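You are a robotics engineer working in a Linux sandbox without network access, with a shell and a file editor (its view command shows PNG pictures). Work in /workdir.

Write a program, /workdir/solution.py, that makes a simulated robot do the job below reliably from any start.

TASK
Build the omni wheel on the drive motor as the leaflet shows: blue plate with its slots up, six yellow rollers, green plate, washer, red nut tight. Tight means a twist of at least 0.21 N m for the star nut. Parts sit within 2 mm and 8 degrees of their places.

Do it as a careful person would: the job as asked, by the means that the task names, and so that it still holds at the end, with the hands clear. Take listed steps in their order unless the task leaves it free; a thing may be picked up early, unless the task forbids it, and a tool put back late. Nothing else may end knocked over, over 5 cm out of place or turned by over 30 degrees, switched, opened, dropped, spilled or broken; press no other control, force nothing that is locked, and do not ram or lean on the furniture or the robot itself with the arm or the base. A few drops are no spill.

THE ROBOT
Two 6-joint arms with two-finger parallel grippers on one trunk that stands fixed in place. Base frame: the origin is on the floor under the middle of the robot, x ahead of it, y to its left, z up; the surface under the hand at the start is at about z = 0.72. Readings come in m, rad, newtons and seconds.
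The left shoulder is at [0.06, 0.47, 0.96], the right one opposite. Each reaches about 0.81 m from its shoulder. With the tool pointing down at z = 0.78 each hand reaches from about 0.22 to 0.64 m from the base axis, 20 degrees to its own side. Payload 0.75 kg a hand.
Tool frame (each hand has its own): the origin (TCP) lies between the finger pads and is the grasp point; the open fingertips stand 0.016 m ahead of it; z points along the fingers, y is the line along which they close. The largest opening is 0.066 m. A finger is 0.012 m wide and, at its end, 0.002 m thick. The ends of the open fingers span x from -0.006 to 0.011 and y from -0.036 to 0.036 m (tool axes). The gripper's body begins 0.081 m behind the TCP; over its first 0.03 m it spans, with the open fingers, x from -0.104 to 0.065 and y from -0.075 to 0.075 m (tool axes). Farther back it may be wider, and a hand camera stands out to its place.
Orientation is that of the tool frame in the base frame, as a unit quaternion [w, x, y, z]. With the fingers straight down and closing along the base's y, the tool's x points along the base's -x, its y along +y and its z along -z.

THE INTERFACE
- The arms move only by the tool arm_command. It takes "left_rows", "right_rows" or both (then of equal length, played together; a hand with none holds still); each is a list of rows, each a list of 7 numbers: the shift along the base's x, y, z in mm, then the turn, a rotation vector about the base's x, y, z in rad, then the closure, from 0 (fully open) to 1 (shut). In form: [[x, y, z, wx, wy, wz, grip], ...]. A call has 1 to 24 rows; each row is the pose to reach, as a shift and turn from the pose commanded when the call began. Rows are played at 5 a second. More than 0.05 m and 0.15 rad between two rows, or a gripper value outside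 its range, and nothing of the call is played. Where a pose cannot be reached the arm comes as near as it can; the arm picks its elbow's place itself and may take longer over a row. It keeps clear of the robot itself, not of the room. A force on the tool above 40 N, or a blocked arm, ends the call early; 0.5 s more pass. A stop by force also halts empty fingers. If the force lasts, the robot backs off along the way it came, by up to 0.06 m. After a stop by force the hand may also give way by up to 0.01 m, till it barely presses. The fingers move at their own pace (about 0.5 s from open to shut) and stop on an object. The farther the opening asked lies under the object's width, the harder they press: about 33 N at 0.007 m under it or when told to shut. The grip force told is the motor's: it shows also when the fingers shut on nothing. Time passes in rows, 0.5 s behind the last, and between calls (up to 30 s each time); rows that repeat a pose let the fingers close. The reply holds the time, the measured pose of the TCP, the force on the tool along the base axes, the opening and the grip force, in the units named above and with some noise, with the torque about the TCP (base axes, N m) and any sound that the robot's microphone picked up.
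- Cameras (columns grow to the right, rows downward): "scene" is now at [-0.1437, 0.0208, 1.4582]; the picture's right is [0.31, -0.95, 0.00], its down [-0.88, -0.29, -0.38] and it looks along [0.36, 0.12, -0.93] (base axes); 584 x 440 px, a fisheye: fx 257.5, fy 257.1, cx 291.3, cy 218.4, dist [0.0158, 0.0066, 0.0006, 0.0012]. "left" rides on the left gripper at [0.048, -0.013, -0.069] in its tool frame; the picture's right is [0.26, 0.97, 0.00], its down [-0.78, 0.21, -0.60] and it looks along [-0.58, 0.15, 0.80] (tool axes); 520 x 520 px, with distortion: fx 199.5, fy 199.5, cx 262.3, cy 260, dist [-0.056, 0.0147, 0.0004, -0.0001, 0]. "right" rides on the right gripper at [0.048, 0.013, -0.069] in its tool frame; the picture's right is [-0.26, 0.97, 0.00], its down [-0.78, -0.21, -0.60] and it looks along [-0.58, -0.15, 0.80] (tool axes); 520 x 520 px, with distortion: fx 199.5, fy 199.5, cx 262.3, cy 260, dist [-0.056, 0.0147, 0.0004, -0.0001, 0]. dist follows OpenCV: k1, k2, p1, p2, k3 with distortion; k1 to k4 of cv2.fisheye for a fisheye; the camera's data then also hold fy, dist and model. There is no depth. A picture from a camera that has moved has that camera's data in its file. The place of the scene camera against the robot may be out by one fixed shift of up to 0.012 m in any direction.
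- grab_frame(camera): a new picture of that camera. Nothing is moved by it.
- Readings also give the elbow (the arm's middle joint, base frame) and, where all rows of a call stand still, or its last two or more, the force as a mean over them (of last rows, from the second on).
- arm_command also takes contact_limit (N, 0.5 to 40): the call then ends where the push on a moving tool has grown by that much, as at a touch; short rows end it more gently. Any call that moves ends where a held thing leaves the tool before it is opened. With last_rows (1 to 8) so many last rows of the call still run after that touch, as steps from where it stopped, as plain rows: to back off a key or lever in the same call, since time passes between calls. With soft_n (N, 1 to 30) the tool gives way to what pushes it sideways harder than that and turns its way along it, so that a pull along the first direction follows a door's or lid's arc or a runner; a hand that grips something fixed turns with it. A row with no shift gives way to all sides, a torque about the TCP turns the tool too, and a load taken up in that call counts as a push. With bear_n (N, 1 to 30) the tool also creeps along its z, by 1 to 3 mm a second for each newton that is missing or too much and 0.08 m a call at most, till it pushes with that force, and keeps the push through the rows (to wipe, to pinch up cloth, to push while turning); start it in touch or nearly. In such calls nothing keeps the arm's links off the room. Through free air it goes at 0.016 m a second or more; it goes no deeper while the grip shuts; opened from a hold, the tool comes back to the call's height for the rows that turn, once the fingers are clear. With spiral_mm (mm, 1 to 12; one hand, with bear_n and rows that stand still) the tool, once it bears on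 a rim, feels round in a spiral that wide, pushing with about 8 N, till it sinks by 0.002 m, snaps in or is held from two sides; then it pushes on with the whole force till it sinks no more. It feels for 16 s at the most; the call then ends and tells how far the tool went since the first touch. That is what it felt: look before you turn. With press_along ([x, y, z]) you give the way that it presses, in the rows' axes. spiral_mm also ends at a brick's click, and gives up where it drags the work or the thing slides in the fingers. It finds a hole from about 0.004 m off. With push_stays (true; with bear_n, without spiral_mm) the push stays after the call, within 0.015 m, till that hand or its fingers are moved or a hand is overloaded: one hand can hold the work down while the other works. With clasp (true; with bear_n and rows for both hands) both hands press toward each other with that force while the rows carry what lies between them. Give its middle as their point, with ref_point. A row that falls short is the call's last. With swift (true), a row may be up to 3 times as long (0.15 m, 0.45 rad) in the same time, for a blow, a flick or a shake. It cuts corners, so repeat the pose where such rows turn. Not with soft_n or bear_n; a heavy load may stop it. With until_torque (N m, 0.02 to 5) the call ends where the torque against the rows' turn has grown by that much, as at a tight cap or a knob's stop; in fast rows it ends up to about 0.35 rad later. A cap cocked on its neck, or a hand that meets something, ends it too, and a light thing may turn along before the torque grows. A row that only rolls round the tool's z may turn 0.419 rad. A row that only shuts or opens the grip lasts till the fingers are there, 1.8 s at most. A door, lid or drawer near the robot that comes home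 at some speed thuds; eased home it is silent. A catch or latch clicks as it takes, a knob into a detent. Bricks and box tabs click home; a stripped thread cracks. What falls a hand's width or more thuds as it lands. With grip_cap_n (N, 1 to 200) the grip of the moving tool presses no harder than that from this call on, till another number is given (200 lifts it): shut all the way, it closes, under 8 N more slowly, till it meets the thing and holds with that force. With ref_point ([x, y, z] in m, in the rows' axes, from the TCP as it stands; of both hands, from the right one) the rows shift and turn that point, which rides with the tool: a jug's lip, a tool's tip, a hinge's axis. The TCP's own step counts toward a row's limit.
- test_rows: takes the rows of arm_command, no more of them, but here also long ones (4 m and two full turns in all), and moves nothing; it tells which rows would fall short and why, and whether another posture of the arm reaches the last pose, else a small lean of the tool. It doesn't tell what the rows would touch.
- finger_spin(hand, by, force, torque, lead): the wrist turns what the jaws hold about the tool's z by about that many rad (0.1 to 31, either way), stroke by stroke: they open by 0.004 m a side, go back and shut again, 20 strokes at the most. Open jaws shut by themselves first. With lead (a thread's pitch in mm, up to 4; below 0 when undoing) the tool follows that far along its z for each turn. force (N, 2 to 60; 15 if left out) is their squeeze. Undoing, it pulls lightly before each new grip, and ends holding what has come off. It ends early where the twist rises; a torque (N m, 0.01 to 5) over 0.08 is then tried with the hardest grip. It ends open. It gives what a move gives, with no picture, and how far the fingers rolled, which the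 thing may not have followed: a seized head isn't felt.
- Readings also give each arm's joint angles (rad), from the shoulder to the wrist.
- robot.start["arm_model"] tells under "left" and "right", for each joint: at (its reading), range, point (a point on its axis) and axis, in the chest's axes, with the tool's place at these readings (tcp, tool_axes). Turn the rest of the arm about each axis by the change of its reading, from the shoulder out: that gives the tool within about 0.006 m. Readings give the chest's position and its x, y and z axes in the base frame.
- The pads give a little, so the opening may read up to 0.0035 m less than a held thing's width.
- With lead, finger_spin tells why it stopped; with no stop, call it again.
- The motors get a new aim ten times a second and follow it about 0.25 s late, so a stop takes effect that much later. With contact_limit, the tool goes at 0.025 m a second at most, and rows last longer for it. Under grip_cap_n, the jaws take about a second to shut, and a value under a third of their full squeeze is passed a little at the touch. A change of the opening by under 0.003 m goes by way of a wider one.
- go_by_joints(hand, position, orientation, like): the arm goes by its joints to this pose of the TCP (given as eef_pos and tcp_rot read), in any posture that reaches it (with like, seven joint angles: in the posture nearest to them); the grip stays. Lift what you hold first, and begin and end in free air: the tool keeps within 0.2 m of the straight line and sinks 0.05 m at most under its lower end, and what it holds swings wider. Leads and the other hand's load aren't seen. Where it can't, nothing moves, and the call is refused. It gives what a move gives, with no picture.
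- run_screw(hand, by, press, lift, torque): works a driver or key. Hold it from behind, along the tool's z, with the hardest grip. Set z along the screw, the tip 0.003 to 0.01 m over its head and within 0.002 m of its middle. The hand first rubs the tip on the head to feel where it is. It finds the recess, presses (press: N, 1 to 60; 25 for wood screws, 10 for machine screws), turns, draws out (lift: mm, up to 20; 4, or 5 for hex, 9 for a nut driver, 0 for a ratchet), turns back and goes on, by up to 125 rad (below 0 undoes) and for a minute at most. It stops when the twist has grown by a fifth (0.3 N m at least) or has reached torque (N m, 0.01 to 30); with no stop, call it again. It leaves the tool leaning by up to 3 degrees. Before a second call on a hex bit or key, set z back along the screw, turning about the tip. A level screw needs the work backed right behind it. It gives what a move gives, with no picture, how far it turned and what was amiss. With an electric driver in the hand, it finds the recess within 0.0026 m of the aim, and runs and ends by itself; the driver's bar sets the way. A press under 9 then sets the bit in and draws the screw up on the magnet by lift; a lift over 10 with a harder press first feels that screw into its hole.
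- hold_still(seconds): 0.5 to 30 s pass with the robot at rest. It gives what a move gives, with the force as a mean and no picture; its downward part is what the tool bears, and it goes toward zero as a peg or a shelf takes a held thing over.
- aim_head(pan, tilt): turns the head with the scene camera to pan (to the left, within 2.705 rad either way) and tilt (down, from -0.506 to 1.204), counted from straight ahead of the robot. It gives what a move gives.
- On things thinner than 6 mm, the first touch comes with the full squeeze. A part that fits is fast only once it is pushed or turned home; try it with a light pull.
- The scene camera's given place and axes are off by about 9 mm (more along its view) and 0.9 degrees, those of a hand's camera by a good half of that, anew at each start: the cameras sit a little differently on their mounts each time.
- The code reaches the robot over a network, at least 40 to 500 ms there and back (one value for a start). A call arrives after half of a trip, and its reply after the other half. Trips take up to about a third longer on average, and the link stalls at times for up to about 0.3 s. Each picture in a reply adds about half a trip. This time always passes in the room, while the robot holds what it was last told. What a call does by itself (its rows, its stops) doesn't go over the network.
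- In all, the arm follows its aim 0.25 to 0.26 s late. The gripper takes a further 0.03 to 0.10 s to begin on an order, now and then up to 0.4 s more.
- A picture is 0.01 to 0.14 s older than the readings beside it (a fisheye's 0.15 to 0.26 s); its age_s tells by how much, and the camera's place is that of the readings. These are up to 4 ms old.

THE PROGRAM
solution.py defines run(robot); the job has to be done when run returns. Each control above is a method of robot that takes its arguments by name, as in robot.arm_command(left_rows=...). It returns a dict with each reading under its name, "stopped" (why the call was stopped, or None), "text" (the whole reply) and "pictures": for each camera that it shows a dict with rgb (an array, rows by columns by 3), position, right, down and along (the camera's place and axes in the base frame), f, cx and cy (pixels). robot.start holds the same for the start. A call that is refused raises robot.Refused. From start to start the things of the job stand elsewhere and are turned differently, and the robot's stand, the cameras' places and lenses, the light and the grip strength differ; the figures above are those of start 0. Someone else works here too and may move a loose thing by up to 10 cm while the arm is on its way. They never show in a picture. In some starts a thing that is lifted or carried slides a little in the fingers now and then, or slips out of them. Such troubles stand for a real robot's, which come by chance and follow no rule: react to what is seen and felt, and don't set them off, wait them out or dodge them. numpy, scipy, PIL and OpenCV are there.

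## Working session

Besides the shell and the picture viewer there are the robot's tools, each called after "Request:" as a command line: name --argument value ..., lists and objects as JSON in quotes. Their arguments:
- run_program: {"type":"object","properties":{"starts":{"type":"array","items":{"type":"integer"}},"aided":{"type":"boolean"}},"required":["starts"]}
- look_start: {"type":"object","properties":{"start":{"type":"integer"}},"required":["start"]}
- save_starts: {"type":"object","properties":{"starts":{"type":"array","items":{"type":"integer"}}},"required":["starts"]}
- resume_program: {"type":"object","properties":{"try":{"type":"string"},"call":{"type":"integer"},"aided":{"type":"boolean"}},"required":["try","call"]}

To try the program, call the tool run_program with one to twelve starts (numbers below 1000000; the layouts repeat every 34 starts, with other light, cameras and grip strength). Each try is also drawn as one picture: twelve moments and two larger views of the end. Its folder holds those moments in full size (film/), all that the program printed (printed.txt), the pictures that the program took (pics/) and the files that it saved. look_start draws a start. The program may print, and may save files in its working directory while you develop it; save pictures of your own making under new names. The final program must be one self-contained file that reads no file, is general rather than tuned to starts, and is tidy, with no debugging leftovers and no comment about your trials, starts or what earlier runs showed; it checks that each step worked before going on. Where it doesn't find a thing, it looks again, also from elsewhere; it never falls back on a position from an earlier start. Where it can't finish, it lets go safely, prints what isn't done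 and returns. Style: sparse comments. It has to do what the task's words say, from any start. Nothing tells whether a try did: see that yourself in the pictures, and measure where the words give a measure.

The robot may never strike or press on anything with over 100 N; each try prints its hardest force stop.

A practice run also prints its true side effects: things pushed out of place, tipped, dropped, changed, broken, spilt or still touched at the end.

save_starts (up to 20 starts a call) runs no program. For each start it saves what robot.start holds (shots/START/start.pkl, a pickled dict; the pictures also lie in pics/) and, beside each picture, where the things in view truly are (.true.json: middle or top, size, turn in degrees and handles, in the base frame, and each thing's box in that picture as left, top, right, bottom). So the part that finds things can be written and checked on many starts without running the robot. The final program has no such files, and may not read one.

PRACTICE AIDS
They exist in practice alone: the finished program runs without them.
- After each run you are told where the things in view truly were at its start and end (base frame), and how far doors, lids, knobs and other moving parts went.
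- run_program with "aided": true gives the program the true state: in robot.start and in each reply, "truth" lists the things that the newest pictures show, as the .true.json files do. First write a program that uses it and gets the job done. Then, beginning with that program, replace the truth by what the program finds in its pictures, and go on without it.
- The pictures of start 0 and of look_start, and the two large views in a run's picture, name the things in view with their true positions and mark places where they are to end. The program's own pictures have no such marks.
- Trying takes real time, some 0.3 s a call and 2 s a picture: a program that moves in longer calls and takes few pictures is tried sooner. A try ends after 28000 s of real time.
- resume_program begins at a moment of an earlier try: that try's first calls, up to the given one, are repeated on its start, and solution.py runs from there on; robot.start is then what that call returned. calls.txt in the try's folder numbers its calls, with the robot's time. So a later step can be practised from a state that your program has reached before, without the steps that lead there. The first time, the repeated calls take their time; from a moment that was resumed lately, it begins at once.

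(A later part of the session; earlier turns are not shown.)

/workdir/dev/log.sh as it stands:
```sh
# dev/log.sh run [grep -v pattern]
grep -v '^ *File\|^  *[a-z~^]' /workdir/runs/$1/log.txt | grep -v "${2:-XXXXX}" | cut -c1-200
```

```bash
cd /workdir && sh dev/log.sh 020_start23 "checkpoint\|follow" | awk '$1<=58' | cut -c1-150 | sed 's/ tilt [0-9.]*//g' | grep -v "slide\|roller\|nut\|green\|washer" | head -70
```

```text
   8      fit#0 motor pic 8 share 0.68 n 225 odd 7 blur 17.5 d [-8.7, -4.3, 3.1, -1.7, 1.2, 4.1]
  10      fit#1 motor pic 10 share 0.66 n 246 odd 22 blur 3.5 d [-7.2, 5.7, -1.6, -1.1, 0.2, 0.8]
  12      fit#2 motor pic 12 share 0.75 n 250 odd 13 blur 2.1 d [-3.8, 2.7, 3.5, 0.5, 0.8, -1.1]
  12      fit#3 fingers pic 12 share 0.97 n 102 odd 36 blur 6.0 d [-0.5, 3.5, 3.2, 0.9, -0.3, 0.6]
  12      fit#4 fingers pic 12 share 0.85 n 101 odd 20 blur 6.0 d [-3.5, 5.6, -5.7, 0.2, 0.8, -0.7]
  12      fit#5 fingers pic 12 share 0.99 n 104 odd 36 blur 6.0 d [-0.5, 3.4, 3.1, 0.9, -0.2, 0.6]
  12      fit#6 fingers pic 12 share 0.98 n 102 odd 38 blur 6.0 d [-0.5, 3.4, 3.4, 0.9, -0.2, 0.6]
  15      fit#7 motor pic 15 share 0.78 n 241 odd 10 blur 14.0 d [10.0, 10.2, 15.6, 1.4, 1.2, 0.1]
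  17      fit#8 motor pic 17 share 0.77 n 284 odd 15 blur 3.7 d [-2.5, 1.5, -2.6, -1.7, 0.1, -1.6]
  19      fit#9 motor pic 19 share 0.73 n 262 odd 9 blur 2.5 d [0.4, 1.1, 3.4, -1.0, 0.3, 0.0]
  19      fit#10 fingers pic 19 share 1.00 n 95 odd 18 blur 6.4 d [-3.2, -1.3, -2.4, -0.3, 0.4, 0.3]
  19      fit#11 fingers pic 19 share 0.97 n 92 odd 17 blur 6.4 d [-3.1, -1.3, -2.3, -0.3, 0.4, 0.3]
  19      fit#12 fingers pic 19 share 0.98 n 93 odd 17 blur 6.4 d [-3.1, -1.4, -2.2, -0.2, 0.4, 0.3]
  19      fit#13 fingers pic 19 share 1.00 n 95 odd 17 blur 6.4 d [-3.1, -1.3, -2.2, -0.3, 0.3, 0.2]
  19    56 motor motor@[449.6, 61.6, 718.6] yaw 1.6 leaflet [0.5234 0.368 ] 4.727058476092278 2
  28      fit#33 blue plate pic 28 share 0.87 n 141 odd 2 blur 3.9 d [-1.3, 7.1, -8.9, -0.1, 4.6, -5.4]
  28    98 spotted blue plate@[346.9, -115.5, 739.8] yaw -3.0 | err [-8.1, -4.5, -2.2] yaw 2.0
  28    98 choose [[4.0]]
  28    98 plan right blue plate@[346.6, -115.0, 740.2] yaw -3.0 | err [-8.4, -4.0, -1.8] yaw 2.0 5 0
  31      fit#37 blue plate pic 31 share 0.80 n 177 odd 1 blur 4.2 d [-1.1, 0.6, -1.1, -0.1, -0.2, -0.8]
  31   108 seen blue plate@[345.6, -115.1, 741.3] yaw -2.9 | err [-9.4, -4.1, -0.7] yaw 2.1
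  34      fit#38 blue plate pic 34 share 0.77 n 153 odd 1 blur 0.8 d [0.3, -0.1, -0.3, 0.3, -0.2, -0.1]
  34      fit#39 blue plate pic 34 share 0.78 n 155 odd 0 blur 8.0 d [0.3, -0.1, -0.3, 0.3, -0.3, -0.2]
  34   112 seen blue plate@[345.6, -114.8, 741.3] yaw -3.0 | err [-9.4, -3.8, -0.7] yaw 2.0
  34   112 gate [-1.2, -0.5, 0.3, -0.2, 0.3, -0.0]
  36   116 landed [0.4, 0.2, 0.9, -0.1, 0.3, -0.2]
  38   118 closed 0.0448 28.5
  40      fit#40 blue plate pic 40 share 0.74 n 122 odd 0 blur 2.2 d [0.0, 0.1, -0.2, 0.1, -0.0, 0.4]
  40      fit#41 blue plate pic 40 share 0.73 n 122 odd 0 blur 8.7 d [0.0, 0.1, -0.2, 0.1, -0.0, 0.4]
  40   120 held [-0.1, 0.0, -0.4, 0.2, 0.4, 0.3] blue plate@[346.8, -115.9, 776.0] yaw -3.2 | err [-9.2, -3.9, -1.0] yaw 1.8
  42      fit#42 blue plate pic 42 share 0.79 n 132 odd 1 blur 0.7 d [-0.1, 0.0, -0.2, -0.3, 0.4, 0.2]
  42      fit#43 blue plate pic 42 share 0.79 n 131 odd 0 blur 8.5 d [-0.1, 0.0, -0.2, -0.3, 0.5, 0.3]
  42   126 held [0.1, -0.1, -0.5, -0.1, 0.0, 0.2] blue plate@[440.5, 66.7, 858.6] yaw 92.6 | err [-8.5, -2.3, 0.6] yaw 1.6
  42      fit#44 motor pic 42 share 0.85 n 316 odd 5 blur 2.0 d [0.3, -0.4, -1.6, 0.1, -0.3, 0.5]
  44   131 trouble the arm is held up
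  49      fit#45 blue plate pic 49 share 0.75 n 125 odd 0 blur 0.7 d [0.0, 0.0, -0.1, 0.0, -0.0, -0.0]
  49      fit#46 blue plate pic 49 share 0.75 n 125 odd 0 blur 8.5 d [0.0, 0.1, -0.1, 0.0, -0.0, -0.0]
  49   135 held [0.0, -0.1, -0.6, -0.1, 0.0, 0.2] blue plate@[442.7, 62.6, 854.2] yaw 91.8 | err [-8.3, -1.4, 0.2] yaw 1.8
  49      fit#47 motor pic 49 share 0.82 n 304 odd 2 blur 0.2 d [0.3, 0.2, -0.2, -0.0, -0.0, 0.1]
  51   139 trouble the arm is held up
  55      fit#48 blue plate pic 55 share 0.76 n 127 odd 0 blur 0.7 d [0.0, 0.0, -0.0, 0.4, -0.0, -0.0]
  55      fit#49 blue plate pic 55 share 0.75 n 125 odd 0 blur 8.5 d [0.0, 0.0, -0.0, 0.4, -0.1, -0.1]
  55   143 held [-0.0, -0.1, -0.6, -0.1, 0.4, 0.2] blue plate@[443.5, 64.5, 853.5] yaw 92.0 | err [-8.5, -2.5, 0.5] yaw 2.0
  55      fit#50 motor pic 55 share 0.80 n 280 odd 4 blur 0.2 d [-0.2, -0.0, -0.4, 0.1, -0.1, 0.0]
  57   147 trouble the arm is held up
  58   148 stopover 5.757263141094208 2 [ 0.4968 -0.2467  0.7288]
```

```bash
cd /workdir && wc -l src/*.py && cat src/k_job.py
```

```text
    90 src/a_head.py
   107 src/b_view.py
    94 src/c_shape.py
   156 src/d_fit.py
   330 src/e_arm.py
    93 src/f_parts.py
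   154 src/g_room.py
   195 src/h_gauge.py
   134 src/i_scene.py
   808 src/k_job.py
    11 src/z_run.py
  2172 total
# ---------------------------------------------------------------- the job

HOVER = 38 * MM
RELAY = 25.0
# The twist that counts as tight, with some to spare for the noise of the readings.
FIRM = 0.33
WHEEL = Shape([lathe([(46, 77), (46, 98), (16, 107)], 12)], 1.0)
WHEEL_ROOM = Shape([lathe([(56, 66), (56, 112), (22, 145)], 12)], 1.0)
ORDER = (BLUE, ROLLER, GREEN, WASHER, NUT)


class Hopeless(Exception):
    """The job can't be finished."""


class Seat:
    """A place for a part: the pose T on a base thing, or in the base frame.

    Heights count in mm from there. The part touches nothing above the first of the stages, at the others
    the robot feels whether it still follows, and it may stop short by slack. The fingers stay above floor."""

    def __init__(self, kind, base, T, stages, slack=1.6, floor=-100, twins=None):
        self.kind, self.base, self.T, self.twins = kind, base, T, twins or kind.twins
        self.stages, self.slack, self.floor = np.array(stages) * MM, slack * MM, floor * MM
        self.hover = self.stages[0] + 29 * MM
        self.part, self.tries = None, 0

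    def place(self):
        return self.base.T @ self.T if self.base else self.T

    def tool(self, grip, up=0.0):
        """The tool's pose, grip being that in the part's frame."""
        place = self.place()
        T = place @ grip
        lowest = apply(T, TIP)[2] - TIP_HALF * abs(T[2, 0]) - 0.015 * abs(T[2, 1])
        return shifted(T, max(up, place[2, 3] + self.floor + 0.6 * MM - lowest) * UP)

    def holds(self, thing):
        d = min((gap(self.place() @ twin, thing.T) for twin in self.twins), key=lambda d: np.linalg.norm(d[3:]))
        L("sits", mmdeg(d), thing)
        return np.linalg.norm(d[:2]) < 1.9 * MM and d[2] < self.slack + 0.3 * MM and np.linalg.norm(d[3:5]) < 0.11


class Bench:
    """The table with all that is known to be on it, and the ways of getting about and looking."""

    def __init__(self, robot):
        self.robot = robot
        self.arms = [Arm(robot, name) for name in HANDS]
        self.gauge = Gauge(self.arms)
        self.leaflet = self.motor = self.active = self.clear = self.head_view = None
        self.head_shift = np.zeros(3)
        self.margin = 0.025
        self.loose, self.seats, self.leads = [], [], {}
        self.missing = False

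    def room(self):
        return pose(np.r_[self.motor.T[:2, 3], TABLE], rz(heading(self.motor.T[:3, 0])))

    def obstacles(self, *without):
        things = [(t.kind.shape, t.T) for t in self.gauge.things if not t.holder and t not in without]
        return [(WALL, self.room()), (DECK, pose()), (STAND, self.leaflet)] + things

    def hand(self, arm, margin=0.0):
        load = (arm.held.kind, arm.held.T) if arm.held else ()
        return Hand(arm.opening, margin + self.margin, *load)

    @staticmethod
    def home(arm):
        return arm.chain.ik(pose((0.27, arm.chain.shoulder[1], 1.0), facing(0)))

    def travel(self, arm, q):
        if self.active is not arm:
            self.park()
        self.active = arm
        way = route(arm.true, arm.q, q, self.hand(arm), self.obstacles())
        if way is None:
            raise Trouble("there is no clear way")
        self.clear = None
        arm.follow([s for a, b in zip([arm.q] + way, way) for s in arm.divide(a, b, 0.04)], settle=2)
        self.clear = arm.tool()[2, 3]

    def park(self):
        if self.active:
            self.travel(self.active, self.home(self.active))
        self.active = None

    def nearest(self, p):
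        return min(self.arms, key=lambda arm: max(np.linalg.norm((p - arm.true.shoulder)[:2]), 0.55)
                   - 0.02 * (arm is self.active))

    def picture(self, arm):
        return self.gauge.take(arm, self.robot.grab_frame(camera=arm.name)["pictures"][arm.name])

    def look_at(self, arm, p, distance=0.11, swing=0.0):
        """A picture of the point p, taken about that far from the fingers."""
        toward = heading(p - arm.true.shoulder)
        for yaws, farther in (([swing], 0), ([swing / 2], 0), ([0, -0.5, 0.5], 0), ([0, -0.5, 0.5], 0.04), ([0], 0.1)):
            turns = [facing(toward + yaw, lean) for yaw in yaws for lean in np.arange(0, 1.01, 0.125)]
            poses = [pose(p - R[:, 2] * (distance + farther), R) for R in turns]
            _, i = easiest(arm, poses, self.hand(arm, 0.01), self.obstacles(), most_lean=1.05)
            if i is not None:
                self.travel(arm, arm.angles(poses[i]))
                return self.picture(arm)
        raise Trouble("a place is out of sight")

    def head_picture(self):
        self.park()
        self.head_view = View(self.robot.grab_frame(camera="scene")["pictures"]["scene"])
        self.head_view.T = shifted(self.head_view.T, self.head_shift)
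        return self.head_view

    def survey(self):
        """Finds the leaflet and the motor beside it, roughly."""
        for pan, tilt in ((0, 0.9), (0.25, 0.8), (-0.25, 1.0)):
            self.robot.aim_head(pan=pan, tilt=tilt)
            leaflet, score = find_leaflet(self.head_picture())
            if score > 0.3:
                break
        else:
            raise Hopeless("the leaflet and the motor are not in sight")
        self.correct_head((TABLE - leaflet[2, 3]) * UP)
        self.motor = Thing(MOTOR, pose(find_motor(self.head_view, shifted(leaflet, self.head_shift))))
        self.gauge.expect(self.motor, [16, 16, 2, 2, 2, 40])
        self.leaflet = self.room() @ pose(-BESIDE_LEAFLET)

    def correct_head(self, shift):
        self.head_shift = self.head_shift + shift
        self.head_view.T = shifted(self.head_view.T, shift)

    def note_leads(self, strength=0.45):
        """Notes where parts seem to lie in the head's last picture."""
        hidden = [(STAND, self.leaflet), (WHEEL_ROOM, self.room())]
        for kind in (BLUE, ROLLER, GREEN, NUT):
            self.leads[kind] = sightings(self.head_view, kind, self.room(), hidden, strength)
        L("leads", {kind.name: len(p) for kind, p in self.leads.items()})

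    def tune(self, arm):
        """Learns an arm's errors from looks at the motor and at its own fingers.

        Gives the pictures that show the motor, or none if that didn't work."""
        shots, views = [self.gauge.take(arm, self.robot.start["pictures"][arm.name])], []
        for distance, swing in ((0.15, 0.0), (0.11, 0.8), (0.11, -0.8), (0.2, 0.4), (0.2, -0.4), (0.13, 0.0)):
            guess = self.motor.T
            try:
                view = self.look_at(arm, guess[:3, 3] + 0.06 * UP, distance, swing)
            except Trouble:
                continue
            shots.append(view)
            self.gauge.loosen(self.motor, [0, 0, 0, 0, 0, 10])
            if self.gauge.measure(view, self.motor, 0.66, np.outer([0] if views else [-0.14, 0, 0.14], UP)):
                views.append((view, inv(self.motor.T) @ view.T))
                shift = (self.motor.T - guess)[:3, 3] * [1, 1, 0]
                self.correct_head(shift)
                self.leaflet = shifted(self.leaflet, shift)
            if len(views) > 2 and self.gauge.find_fingers(shots, 0.93):
                break
        else:
            if len(views) < 2 or not self.gauge.find_fingers(shots, 0.75):
                return []
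        for view, T in views:
            view.T = self.motor.T @ T
        return [view for view, _ in views]

    def begin(self):
        for arm in self.arms:
            arm.pin(arm.q + [0, -0.15, 0.12, 0, 0.03, 0])
            arm.follow(arm.divide(arm.q, self.home(arm), 0.045), False)
        self.survey()
        views = {arm: self.tune(arm) for arm in self.arms}
        self.arms = [arm for arm in self.arms if views[arm]]
        if not self.arms:
            raise Hopeless("the motor can't be made out")
        self.leaflet = place_leaflet(sum(views.values(), []), self.room() @ pose(-BESIDE_LEAFLET))
        self.margin = 0.0
        self.note_leads()
        L("motor", self.motor, "leaflet", self.leaflet[:2, 3], heading(self.leaflet[:3, 0]) / DEG, len(self.arms))

    def drop(self, thing):
        self.gauge.forget(thing)
        self.loose = [t for t in self.loose if t is not thing]
        for seat in self.seats:
            if seat.part is thing:
                seat.part = None

    def lose(self, thing):
        """Gives a thing up as missing; it will be looked for around where it was."""
        p = thing.place()[:3, 3]
        self.drop(thing)
        self.leads.setdefault(thing.kind, []).insert(0, np.r_[p[:2], TABLE + 0.01])
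        self.missing |= np.linalg.norm((p - self.motor.T[:3, 3])[:2]) < 0.07

    def lying(self, kind):
        return [t for t in self.loose if t.kind is kind]

    def overlaps(self, thing):
        others = [t for t in self.gauge.things if t is not thing and not t.holder]
        return any(np.linalg.norm((t.T - thing.T)[:3, 3]) < min(t.kind.radius, thing.kind.radius)
                   for t in others if t.kind is thing.kind or not self.aloft(t))

    @staticmethod
    def aloft(thing):
        return thing.T[2, 3] > TABLE + 0.05

    def spot(self, view, wanted, tumbled=False):
        """Takes in the loose parts that a hand's picture shows well; the wanted kind may lie tilted."""
        for thing in self.loose:
            if self.gauge.in_sight(view, thing) > 0.7 and not self.gauge.track(view, thing):
                self.drop(thing)
        for kind in (BLUE, GREEN, NUT, ROLLER, WASHER):
            if kind is not WASHER:
                points = sightings(view, kind, self.room(), [(view.fingers, view.arm.tool())] + self.obstacles()[2:])
            elif wanted in (BLUE, WASHER):
                points = washer_sightings(view, self.room())
            else:
                continue
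            for p in points:
                if kind is ROLLER or not self.lying(kind):
                    self.identify(view, kind, p, tumbled and kind is wanted)

    def identify(self, view, kind, p, tumbled):
        sight = p - view.T[:3, 3]
        thing = Thing(kind, pose(p + (kind.rest - kind.height / 2) * UP))
        if np.linalg.norm(sight) > 0.33 or self.overlaps(thing):
            return
        lean = 150 if tumbled else 120 if kind is ROLLER else 30
        self.gauge.expect(thing, [3, 3, 3, lean, lean, 200], (0.025 if tumbled else 0.011) * sight / sight[2])
        share = 0.65 if kind.colour else 0.8
        if (self.gauge.measure(view, thing, share, kind.tumbles if tumbled else kind.turns)
                and self.gauge.in_sight(view, thing, 0) > 0.45 and not self.overlaps(thing)):
            self.gauge.level(thing)
            self.loose.append(thing)
            L("spotted", thing)
        else:
            self.gauge.forget(thing)

    def inspect(self, p, kind, distance=0.12, swing=0.0, tumbled=False):
        arm = self.nearest(p)
        arm.jaws(arm.WIDE)
        with suppress(Trouble):
            self.spot(self.look_at(arm, p, distance, swing), kind, tumbled)

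    def look_at_wheel(self, swing):
        p = self.motor.T[:3, 3] + HUB_TOP * UP
        arm = self.nearest(p)
        arm.jaws(arm.WIDE)
        view = self.look_at(arm, p, 0.075, swing)
        self.gauge.measure(view, self.motor, 0.45)
        return view

    def scan(self, seats):
        """Looks for a missing part on or near these seats."""
        kind = seats[0].kind
        for swing in (0.7, -0.7):
            view = self.look_at_wheel(swing)
            for seat in seats:
                for tumbled in (False, True):
                    self.identify(view, kind, seat.place()[:3, 3] + (kind.height / 2 - kind.rest) * UP, tumbled)
        self.missing = False

    def follow_leads(self, kind, wanted, swings=(0.0,)):
        leads = self.leads.setdefault(kind, [])
        while leads and len(self.lying(kind)) < wanted:
            p = leads.pop(0)
            for swing in swings:
                if all(np.linalg.norm((t.T[:3, 3] - p)[:2]) > 0.02 for t in self.lying(kind)):
                    self.inspect(p, kind, 0.12, swing, swing != 0)

    def search(self, seats):
        """Looks for loose parts for these seats, ever more widely as long as none is known."""
        kind, wanted = seats[0].kind, len(seats)
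        if self.missing:
            self.scan(seats)
        self.follow_leads(kind, wanted)
        for strength in (0.45, 0.15):
            if not self.lying(kind) and kind.colour:
                self.head_picture()
                self.note_leads(strength)
                self.follow_leads(kind, wanted, (0.0, 0.7, -0.7))
        around = [(0.09, -0.05), (-0.08, -0.06), (-0.08, 0.06), (0.09, 0.05)]
        sweep = around + [(x, y) for y in (-0.17, -0.3) for x in (-0.1, 0.09)] + [(-0.11, y) for y in (0.17, 0.31, 0.45)]
        for tumbled in (False, True):
            for p in sweep:
                if self.lying(kind):
                    return
                self.inspect(apply(self.room(), (*p, 0)), kind, 0.16, 0.5 * tumbled, tumbled)
        if not self.lying(kind):
            raise Hopeless(f"no {kind.name} is to be seen")


class Job(Bench):
    def __init__(self, robot):
        super().__init__(robot)
        self.setbacks, self.blocked, self.trim = [], [], {}
        self.plan = None
        self.fails = 0
        self.tight = False

    # ------------------------------------------------------------ planning

    def taking(self, arm, thing, grip, wheel=False):
        """The strain of a grip on a thing, and the best pose of the tool for it in the thing's frame."""
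        ways = [twin @ grip.T for twin in thing.kind.twins]
        obstacles = self.obstacles(thing) + [(WHEEL, self.room())] * wheel
        strain, i = easiest(arm, [thing.T @ T for T in ways], Hand(grip.opening), obstacles, HOVER, 52 * DEG, True)
        return strain + grip.skew, None if i is None else ways[i]

    def best_take(self, thing, wheel=False):
        """The least strain with which a thing can be taken, and the arm and the grip for it."""
        return min(((self.taking(arm, thing, grip, wheel)[0] + self.dislike(arm, grip, thing.T[:3, 3]), arm, grip)
                    for arm in self.arms for grip in thing.kind.grips), key=lambda way: way[0])

    def placing(self, arm, seat, grip, held):
        """The same for setting down a part on which the tool has the pose held; gives the part's turn."""
        poses = [seat.tool(twin @ held) for twin in seat.twins]
        strain, i = easiest(arm, poses, Hand(grip.width + 5 * MM), self.obstacles(seat.base), seat.hover)
        return strain, None if i is None else seat.twins[i]

    def dislike(self, arm, grip, p):
        """Extra strain for what has gone wrong at that place before."""
        return sum(1.5 + 3 * (g is grip) for a, g, at in self.setbacks if a is arm and np.linalg.norm(at - p) < 0.015)
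< truncated lines 335-497 >
...height() > enough:
                L("down", height() / MM)
                arm.relax()
                raise Trouble(f"the {thing.kind.name} doesn't go down")
        L("down", height() / MM)

    def let_go(self, arm, seat):
        """Releases the part in the hand and rises; says whether it is then seen about there."""
        thing = arm.held
        arm.jaws(arm.grip.width + 5 * MM)
        thing.T, thing.holder, arm.held = thing.place(), None, None
        if seat.base:
            thing.T[2, 3] = seat.place()[2, 3]
        self.gauge.tie(thing, seat.base or self.motor, [1, 1, 2, 30, 30, 40])
        self.loose.append(thing)
        arm.glide(shifted(arm.tool(), seat.hover * UP), free=False)
        arm.jaws(arm.WIDE)
        view = self.picture(arm)
        self.review_base(view, seat)
        return self.gauge.track(view, thing)

    def review_base(self, view, seat):
        """Measures the blue plate anew, which has some play on the shaft."""
        if seat.base and seat.kind is ROLLER:
            self.gauge.track(view, seat.base)
        elif seat.base and seat.kind is GREEN:
            self.gauge.loosen(seat.base, [0.3, 0.3, 0.1, 5, 5, 20])
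            self.gauge.measure(view, seat.base, 0.5)

    def set_aside(self, arm, seats):
        thing = arm.held
        seat, twin = self.stopover(arm, seats)
        self.blocked.append((seat.T[:3, 3], 0.0))
        self.lower(arm, seat, twin)
        self.blocked.pop()
        if not self.let_go(arm, seat):
            self.lose(thing)

    def enter(self, thing, seats):
        """Counts a part as built if it sits on one of the seats."""
        for seat in seats:
            if seat.part is None and np.linalg.norm((seat.place() - thing.T)[:3, 3]) < 0.012 and seat.holds(thing):
                seat.part = thing
                self.loose.remove(thing)
                return True
        return False

    def put(self, arm, seat, twin):
        thing = arm.held
        self.lower(arm, seat, twin)
        seen = self.let_go(arm, seat)
        for swing in (0.8, -0.8):
            if seen and self.enter(thing, [seat]):
                return
            self.gauge.loosen(thing, [1, 1, 2, 40, 40, 40])
            view = self.look_at_wheel(swing)
            self.review_base(view, seat)
            seen |= self.gauge.track(view, thing)
        if not seen:
            self.lose(thing)
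        if not (seen and self.enter(thing, [seat])):
            raise Trouble(f"the {thing.kind.name} doesn't sit right")

    def check_rollers(self):
        """Makes sure that all rollers still lie in their slots."""
        unsure, amiss = [seat for seat in self.seats if seat.kind is ROLLER], set()
        for swing in (0.7, -0.7, 0):
            if unsure:
                view = self.look_at_wheel(swing)
                self.review_base(view, unsure[0])
                shown = {seat for seat in unsure if self.gauge.in_sight(view, seat.part) > 0.4}
                right = {seat for seat in shown if self.gauge.track(view, seat.part) and seat.holds(seat.part)}
                unsure, amiss = [seat for seat in unsure if seat not in right], (amiss | shown) - right
        L("rollers", len(unsure), len(amiss))
        for seat in amiss:
            self.lose(seat.part)
        if amiss:
            raise Trouble("a roller has left its slots")

    def step(self, seats):
        """Takes one part a step nearer to one of these empty seats."""
        arm, kind = self.active, seats[0].kind
        if not (arm and arm.held):
            if kind is GREEN and not any(map(self.aloft, self.lying(kind))):
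                self.check_rollers()
            self.search(seats)
            if any(self.enter(thing, seats) for thing in self.lying(kind)):
                return
            arm, thing, grip, self.plan = self.choose(self.lying(kind), seats)
            L("plan", arm.name, thing, kind.grips.index(grip), seats.index(self.plan))
            self.fetch(arm, thing, grip)
            L("checkpoint", self)
        if arm.grip.final and self.fails % 4 < 3:
            for seat in sorted(seats, key=lambda s: s is not self.plan):
                _, twin = self.placing(arm, seat, arm.grip, inv(arm.held.T))
                if twin is not None:
                    return self.put(arm, seat, twin)
        self.set_aside(arm, seats)
        raise Trouble(f"the {kind.name} has to be gripped anew")

    def look_behind(self):
        """Finds the parts that lie close around the motor or behind it."""
        spots = [apply(self.room(), (0.085, y, 0)) for y in (-0.04, 0.04)]
        for p in sorted(spots, key=lambda p: self.nearest(p) is not self.active):
            self.inspect(p, BLUE, 0.14)
        for kind, leads in self.leads.items():
            for p in leads:
                known = any(np.linalg.norm((t.T[:3, 3] - p)[:2]) < 0.02 for t in self.lying(kind))
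                if self.in_shadow(p) and kind is not BLUE and not known:
                    self.inspect(p, kind)

    def in_shadow(self, p):
        """Whether the wheel may be in the way of a hand that reaches for that point."""
        x, y, _ = apply(inv(self.room()), p)
        return x > -0.07 and abs(y) < 0.09 + 0.6 * max(x, 0)

    def clear_way(self):
        """Sets aside one of the parts that would be hard to get at beside the wheel; says whether there was one."""
        arm = self.active
        if not (arm and arm.held):
            hard = []
            for thing in self.loose:
                if thing.kind is not BLUE and self.in_shadow(thing.T[:3, 3]):
                    later, now = self.best_take(thing, True), self.best_take(thing)
                    L("shadow", thing, round(now[0], 1), round(later[0], 1))
                    if now[0] + 4 < later[0]:
                        hard.append((*now, thing))
            if not hard:
                return False
            _, arm, grip, thing = min(hard, key=lambda way: way[0])
            L("plan", arm.name, thing, thing.kind.grips.index(grip), "aside")
            self.fetch(arm, thing, grip)
        plate = Thing(BLUE, self.seats_for(BLUE)[0].place())
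        self.set_aside(arm, self.seats_for(arm.held.kind, plate))
        return True

    def recover(self):
        """Gets the hand clear after a step that went wrong."""
        arm = self.active
        if arm is None:
            return
        arm.rest()
        if arm.held and arm.opening < arm.grip.width - 5 * MM:
            self.lose(arm.held)
            arm.held = None
        if not arm.held and arm.closure == 1:
            arm.jaws(arm.opening + 13 * MM)
        if self.clear and self.clear - arm.tool()[2, 3] > 8 * MM:
            arm.glide(pose(np.r_[arm.tool()[:2, 3], self.clear], arm.tool()[:3, :3]), free=False)

    def persist(self, action):
        """Repeats an action till it goes through."""
        for self.fails in range(14):
            try:
                if self.fails:
                    self.recover()
                L("checkpoint", self)
                return action()
            except (Trouble, self.robot.Refused) as trouble:
                L("trouble", trouble)
                reason = trouble
        raise Hopeless(reason)

    def seats_for(self, kind, plate=None):
        if kind is BLUE:
            return [Seat(kind, self.motor, pose(BLUE_TOP * UP, rz(SIXTH / 2)), (25.7, 18, 9, -0.5), 2)]
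        if kind is ROLLER:
            pocket = pose((POCKET, 0, -AXLE_DEPTH), rz(np.pi / 2))
            return [Seat(kind, plate, twin @ pocket, (12.5, 6, -0.3), floor=AXLE_DEPTH / MM) for twin in BLUE.twins]
        if kind is GREEN:
            return [Seat(kind, plate, pose(0.4 * MM * UP), (17.1, 10, 4, -0.7))]
        if kind is WASHER:
            return [Seat(kind, self.motor, pose(HUB_TOP * UP), (20.2, 12, 3), 7, floor=0)]
        return [Seat(kind, self.motor, pose(NUT_START * UP), (8, 1, -1.5), 2.5, twins=WASHER.twins)]

    def advance(self):
        """Does the next step of the leaflet."""
        for kind in ORDER:
            if all(seat.kind is not kind for seat in self.seats):
                self.seats += self.seats_for(kind, self.seats and self.seats[0].part)
            empty = [seat for seat in self.seats if seat.kind is kind and seat.part is None]
            if empty:
                return self.step(empty)
        self.tighten()

    # ------------------------------------------------------------ tightening

    def sweep(self, nut):
        """The arm and the grip for turning the nut, the yaw at which a stroke ends, and its greatest length."""
        best = (np.inf, None)
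        for arm in self.arms:
            yaws = heading(nut.T[:3, 3] - arm.true.shoulder) + np.arange(-9, 10) * 12 * DEG
            for grip in (grip for grip in NUT.grips if grip.final):
                strain = [easiest(arm, [pose(nut.T[:3, 3], rz(yaw)) @ grip.T], Hand(grip.opening),
                                  self.obstacles(nut), HOVER)[0] for yaw in yaws]
                for steps, extra in ((6, 3.0), (11, 0.0)):
                    worst = ndimage.maximum_filter1d(strain, steps + 1, mode="constant", cval=np.inf, origin=-((steps + 1) // 2))
                    total = worst.min() + extra + self.dislike(arm, grip, nut.T[:3, 3])
                    if total < best[0]:
                        best = (total, (arm, grip, yaws[worst.argmin()], steps * 12 * DEG))
        if best[1] is None:
            raise Hopeless("there is no room to turn the nut")
        L("strokes", best[0], best[1][0].name, NUT.grips.index(best[1][1]), best[1][2] / DEG, best[1][3] / DEG)
        return best[1]

    def about_nut(self, T, angle, sink=0.0):
        axis = pose(self.seats[-1].part.T[:3, 3])
        return axis @ pose(-sink * UP, rz(angle)) @ inv(axis) @ T

    def swing(self, arm, T, angle, pace, sink=0.0, **options):
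        """Turns the tool about the nut's axis, from the pose T on."""
        shares = np.linspace(0, 1, 2 + int(abs(angle) / pace))[1:]
        arm.follow([arm.angles(self.about_nut(T, angle * s, sink * s)) for s in shares], False, **options)

    @staticmethod
    def twist(arm):
        return arm.reply[arm.name + "_ft_torque"][2]

    def firm_up(self, arm, idle):
        """Turns on in small steps; says whether the twist has risen enough above the idle one."""
        start, opening = arm.tool(), arm.opening
        path = [arm.angles(self.about_nut(start, -a * DEG)) for a in range(3, 40, 3)]
        arm.follow(path[:1], False)
        for a, b in zip(path, path[1:]):
            arm.send([arm.sent + b - a] * 4)
            L("firm", round(gap(start, arm.tool())[5] / DEG, 1), self.twist(arm), arm.opening, arm.reply[arm.name + "_wrist_force"])
            if self.twist(arm) > idle + FIRM:
                return True
            if arm.opening > opening + 1.2 * MM:
                # The fingers begin to ride up the lobes.
                return self.twist(arm) > idle + 0.8 * FIRM
        return False

    def tighten(self):
        nut, cover = self.seats[-1].part, self.seats[-3].part
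        arm, grip, end, room = self.sweep(nut)

        def length():
            return room - (end + room - heading(nut.T[:3, 0])) % SIXTH

        def start():
            return pose(nut.T[:3, 3], rz(end + length())) @ grip.T

        def height():
            return nut.T[2, 3] - cover.T[2, 3] - GREEN.height - WASHER.height

        self.setbacks.append((arm, grip, nut.T[:3, 3]))
        self.close_in(arm, nut, grip, lambda: inv(nut.T) @ start())
        heights, twists, met, askew = [], [0.12], False, 0
        while len(heights) < 60:
            heights.append(height())
            stalled = len(heights) > 5 and heights[-6] - height() < 0.6 * MM
            self.squeeze(arm, NUT, grip)
            before, wanted, firm = arm.tool(), length(), False
            if met or (stalled and height() < 1.5 * MM):
                firm, met = self.firm_up(arm, np.median(twists)), False
            else:
                try:
                    self.swing(arm, before, -wanted, 0.11, (4 if stalled else 1) * MM, until_torque=0.15)
                    twists.append(self.twist(arm))
                    met = twists[-1] > np.median(twists) + 0.15
                except Interrupted:
                    met = True
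            turned = gap(before, arm.tool())[5]
            L("stroke", len(heights), round(wanted / DEG), round(turned / DEG, 1), "height", round(height() / MM, 2), arm.opening,
              arm.reply[arm.name + "_ft_torque"], arm.reply[arm.name + "_wrist_force"], met, firm)
            if firm and height() > 2 * MM:
                # Stiff so high up, the nut has gone on askew.
                askew += 1
                if askew > 3:
                    raise Hopeless("the nut binds before it is down")
                self.swing(arm, arm.tool(), room - wanted - turned, 0.11)
                turned, firm = gap(before, arm.tool())[5], False
            arm.jaws(grip.opening)
            nut.T = nudged(nut.T, np.array([0, 0, turned * PITCH / (2 * np.pi), 0, 0, turned]))
            if firm:
                self.tight = True
                return
            self.wind_back(arm, start())
            view = self.picture(arm)
            self.gauge.measure(view, cover, 0.45)
            self.gauge.loosen(nut, [0.1, 0.1, 0.2, 3, 3, 60])
            if not self.gauge.measure(view, nut, 0.45):
                raise Trouble("the nut can't be made out")
            L("miss", mmdeg(gap(arm.tool(), start())), nut)
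            if abs(gap(arm.tool(), start())[5]) > 0.08:
                self.wind_back(arm, start())
            for _ in range(2):
                if np.linalg.norm(apply(start(), TIP) - apply(arm.tool(), TIP)) > 1.2 * MM:
                    arm.slide(apply(start(), TIP), TIP, 0.1, False)
            if len(heights) % 6 == 5:
                L("checkpoint", self)
        raise Hopeless("the nut doesn't come tight")

    def wind_back(self, arm, T):
        """Swings the open fingers round the nut to the pose T."""
        angle = gap(arm.tool(), T)[5]
        self.swing(arm, self.about_nut(T, -angle), angle, 0.13)

    # ------------------------------------------------------------ the whole

    def assemble(self):
        for _ in range(8):
            if self.seats or not self.persist(self.clear_way):
                break
        for _ in range(30):
            if not self.tight:
                self.persist(self.advance)

    def build(self):
        self.begin()
        self.look_behind()
        self.assemble()

    def withdraw(self):
        """Sets down what is held and takes the hands clear."""
        self.recover()
        if self.active and self.active.held:
            self.set_aside(self.active, [])
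        self.park()

    def undone(self):
        built = [seat.kind for seat in self.seats if seat.part]
        names = [kind.name + "s" * (kind is ROLLER) for kind in ORDER if built.count(kind) < (6 if kind is ROLLER else 1)]
        return ", ".join(names + ["tightening"])
```

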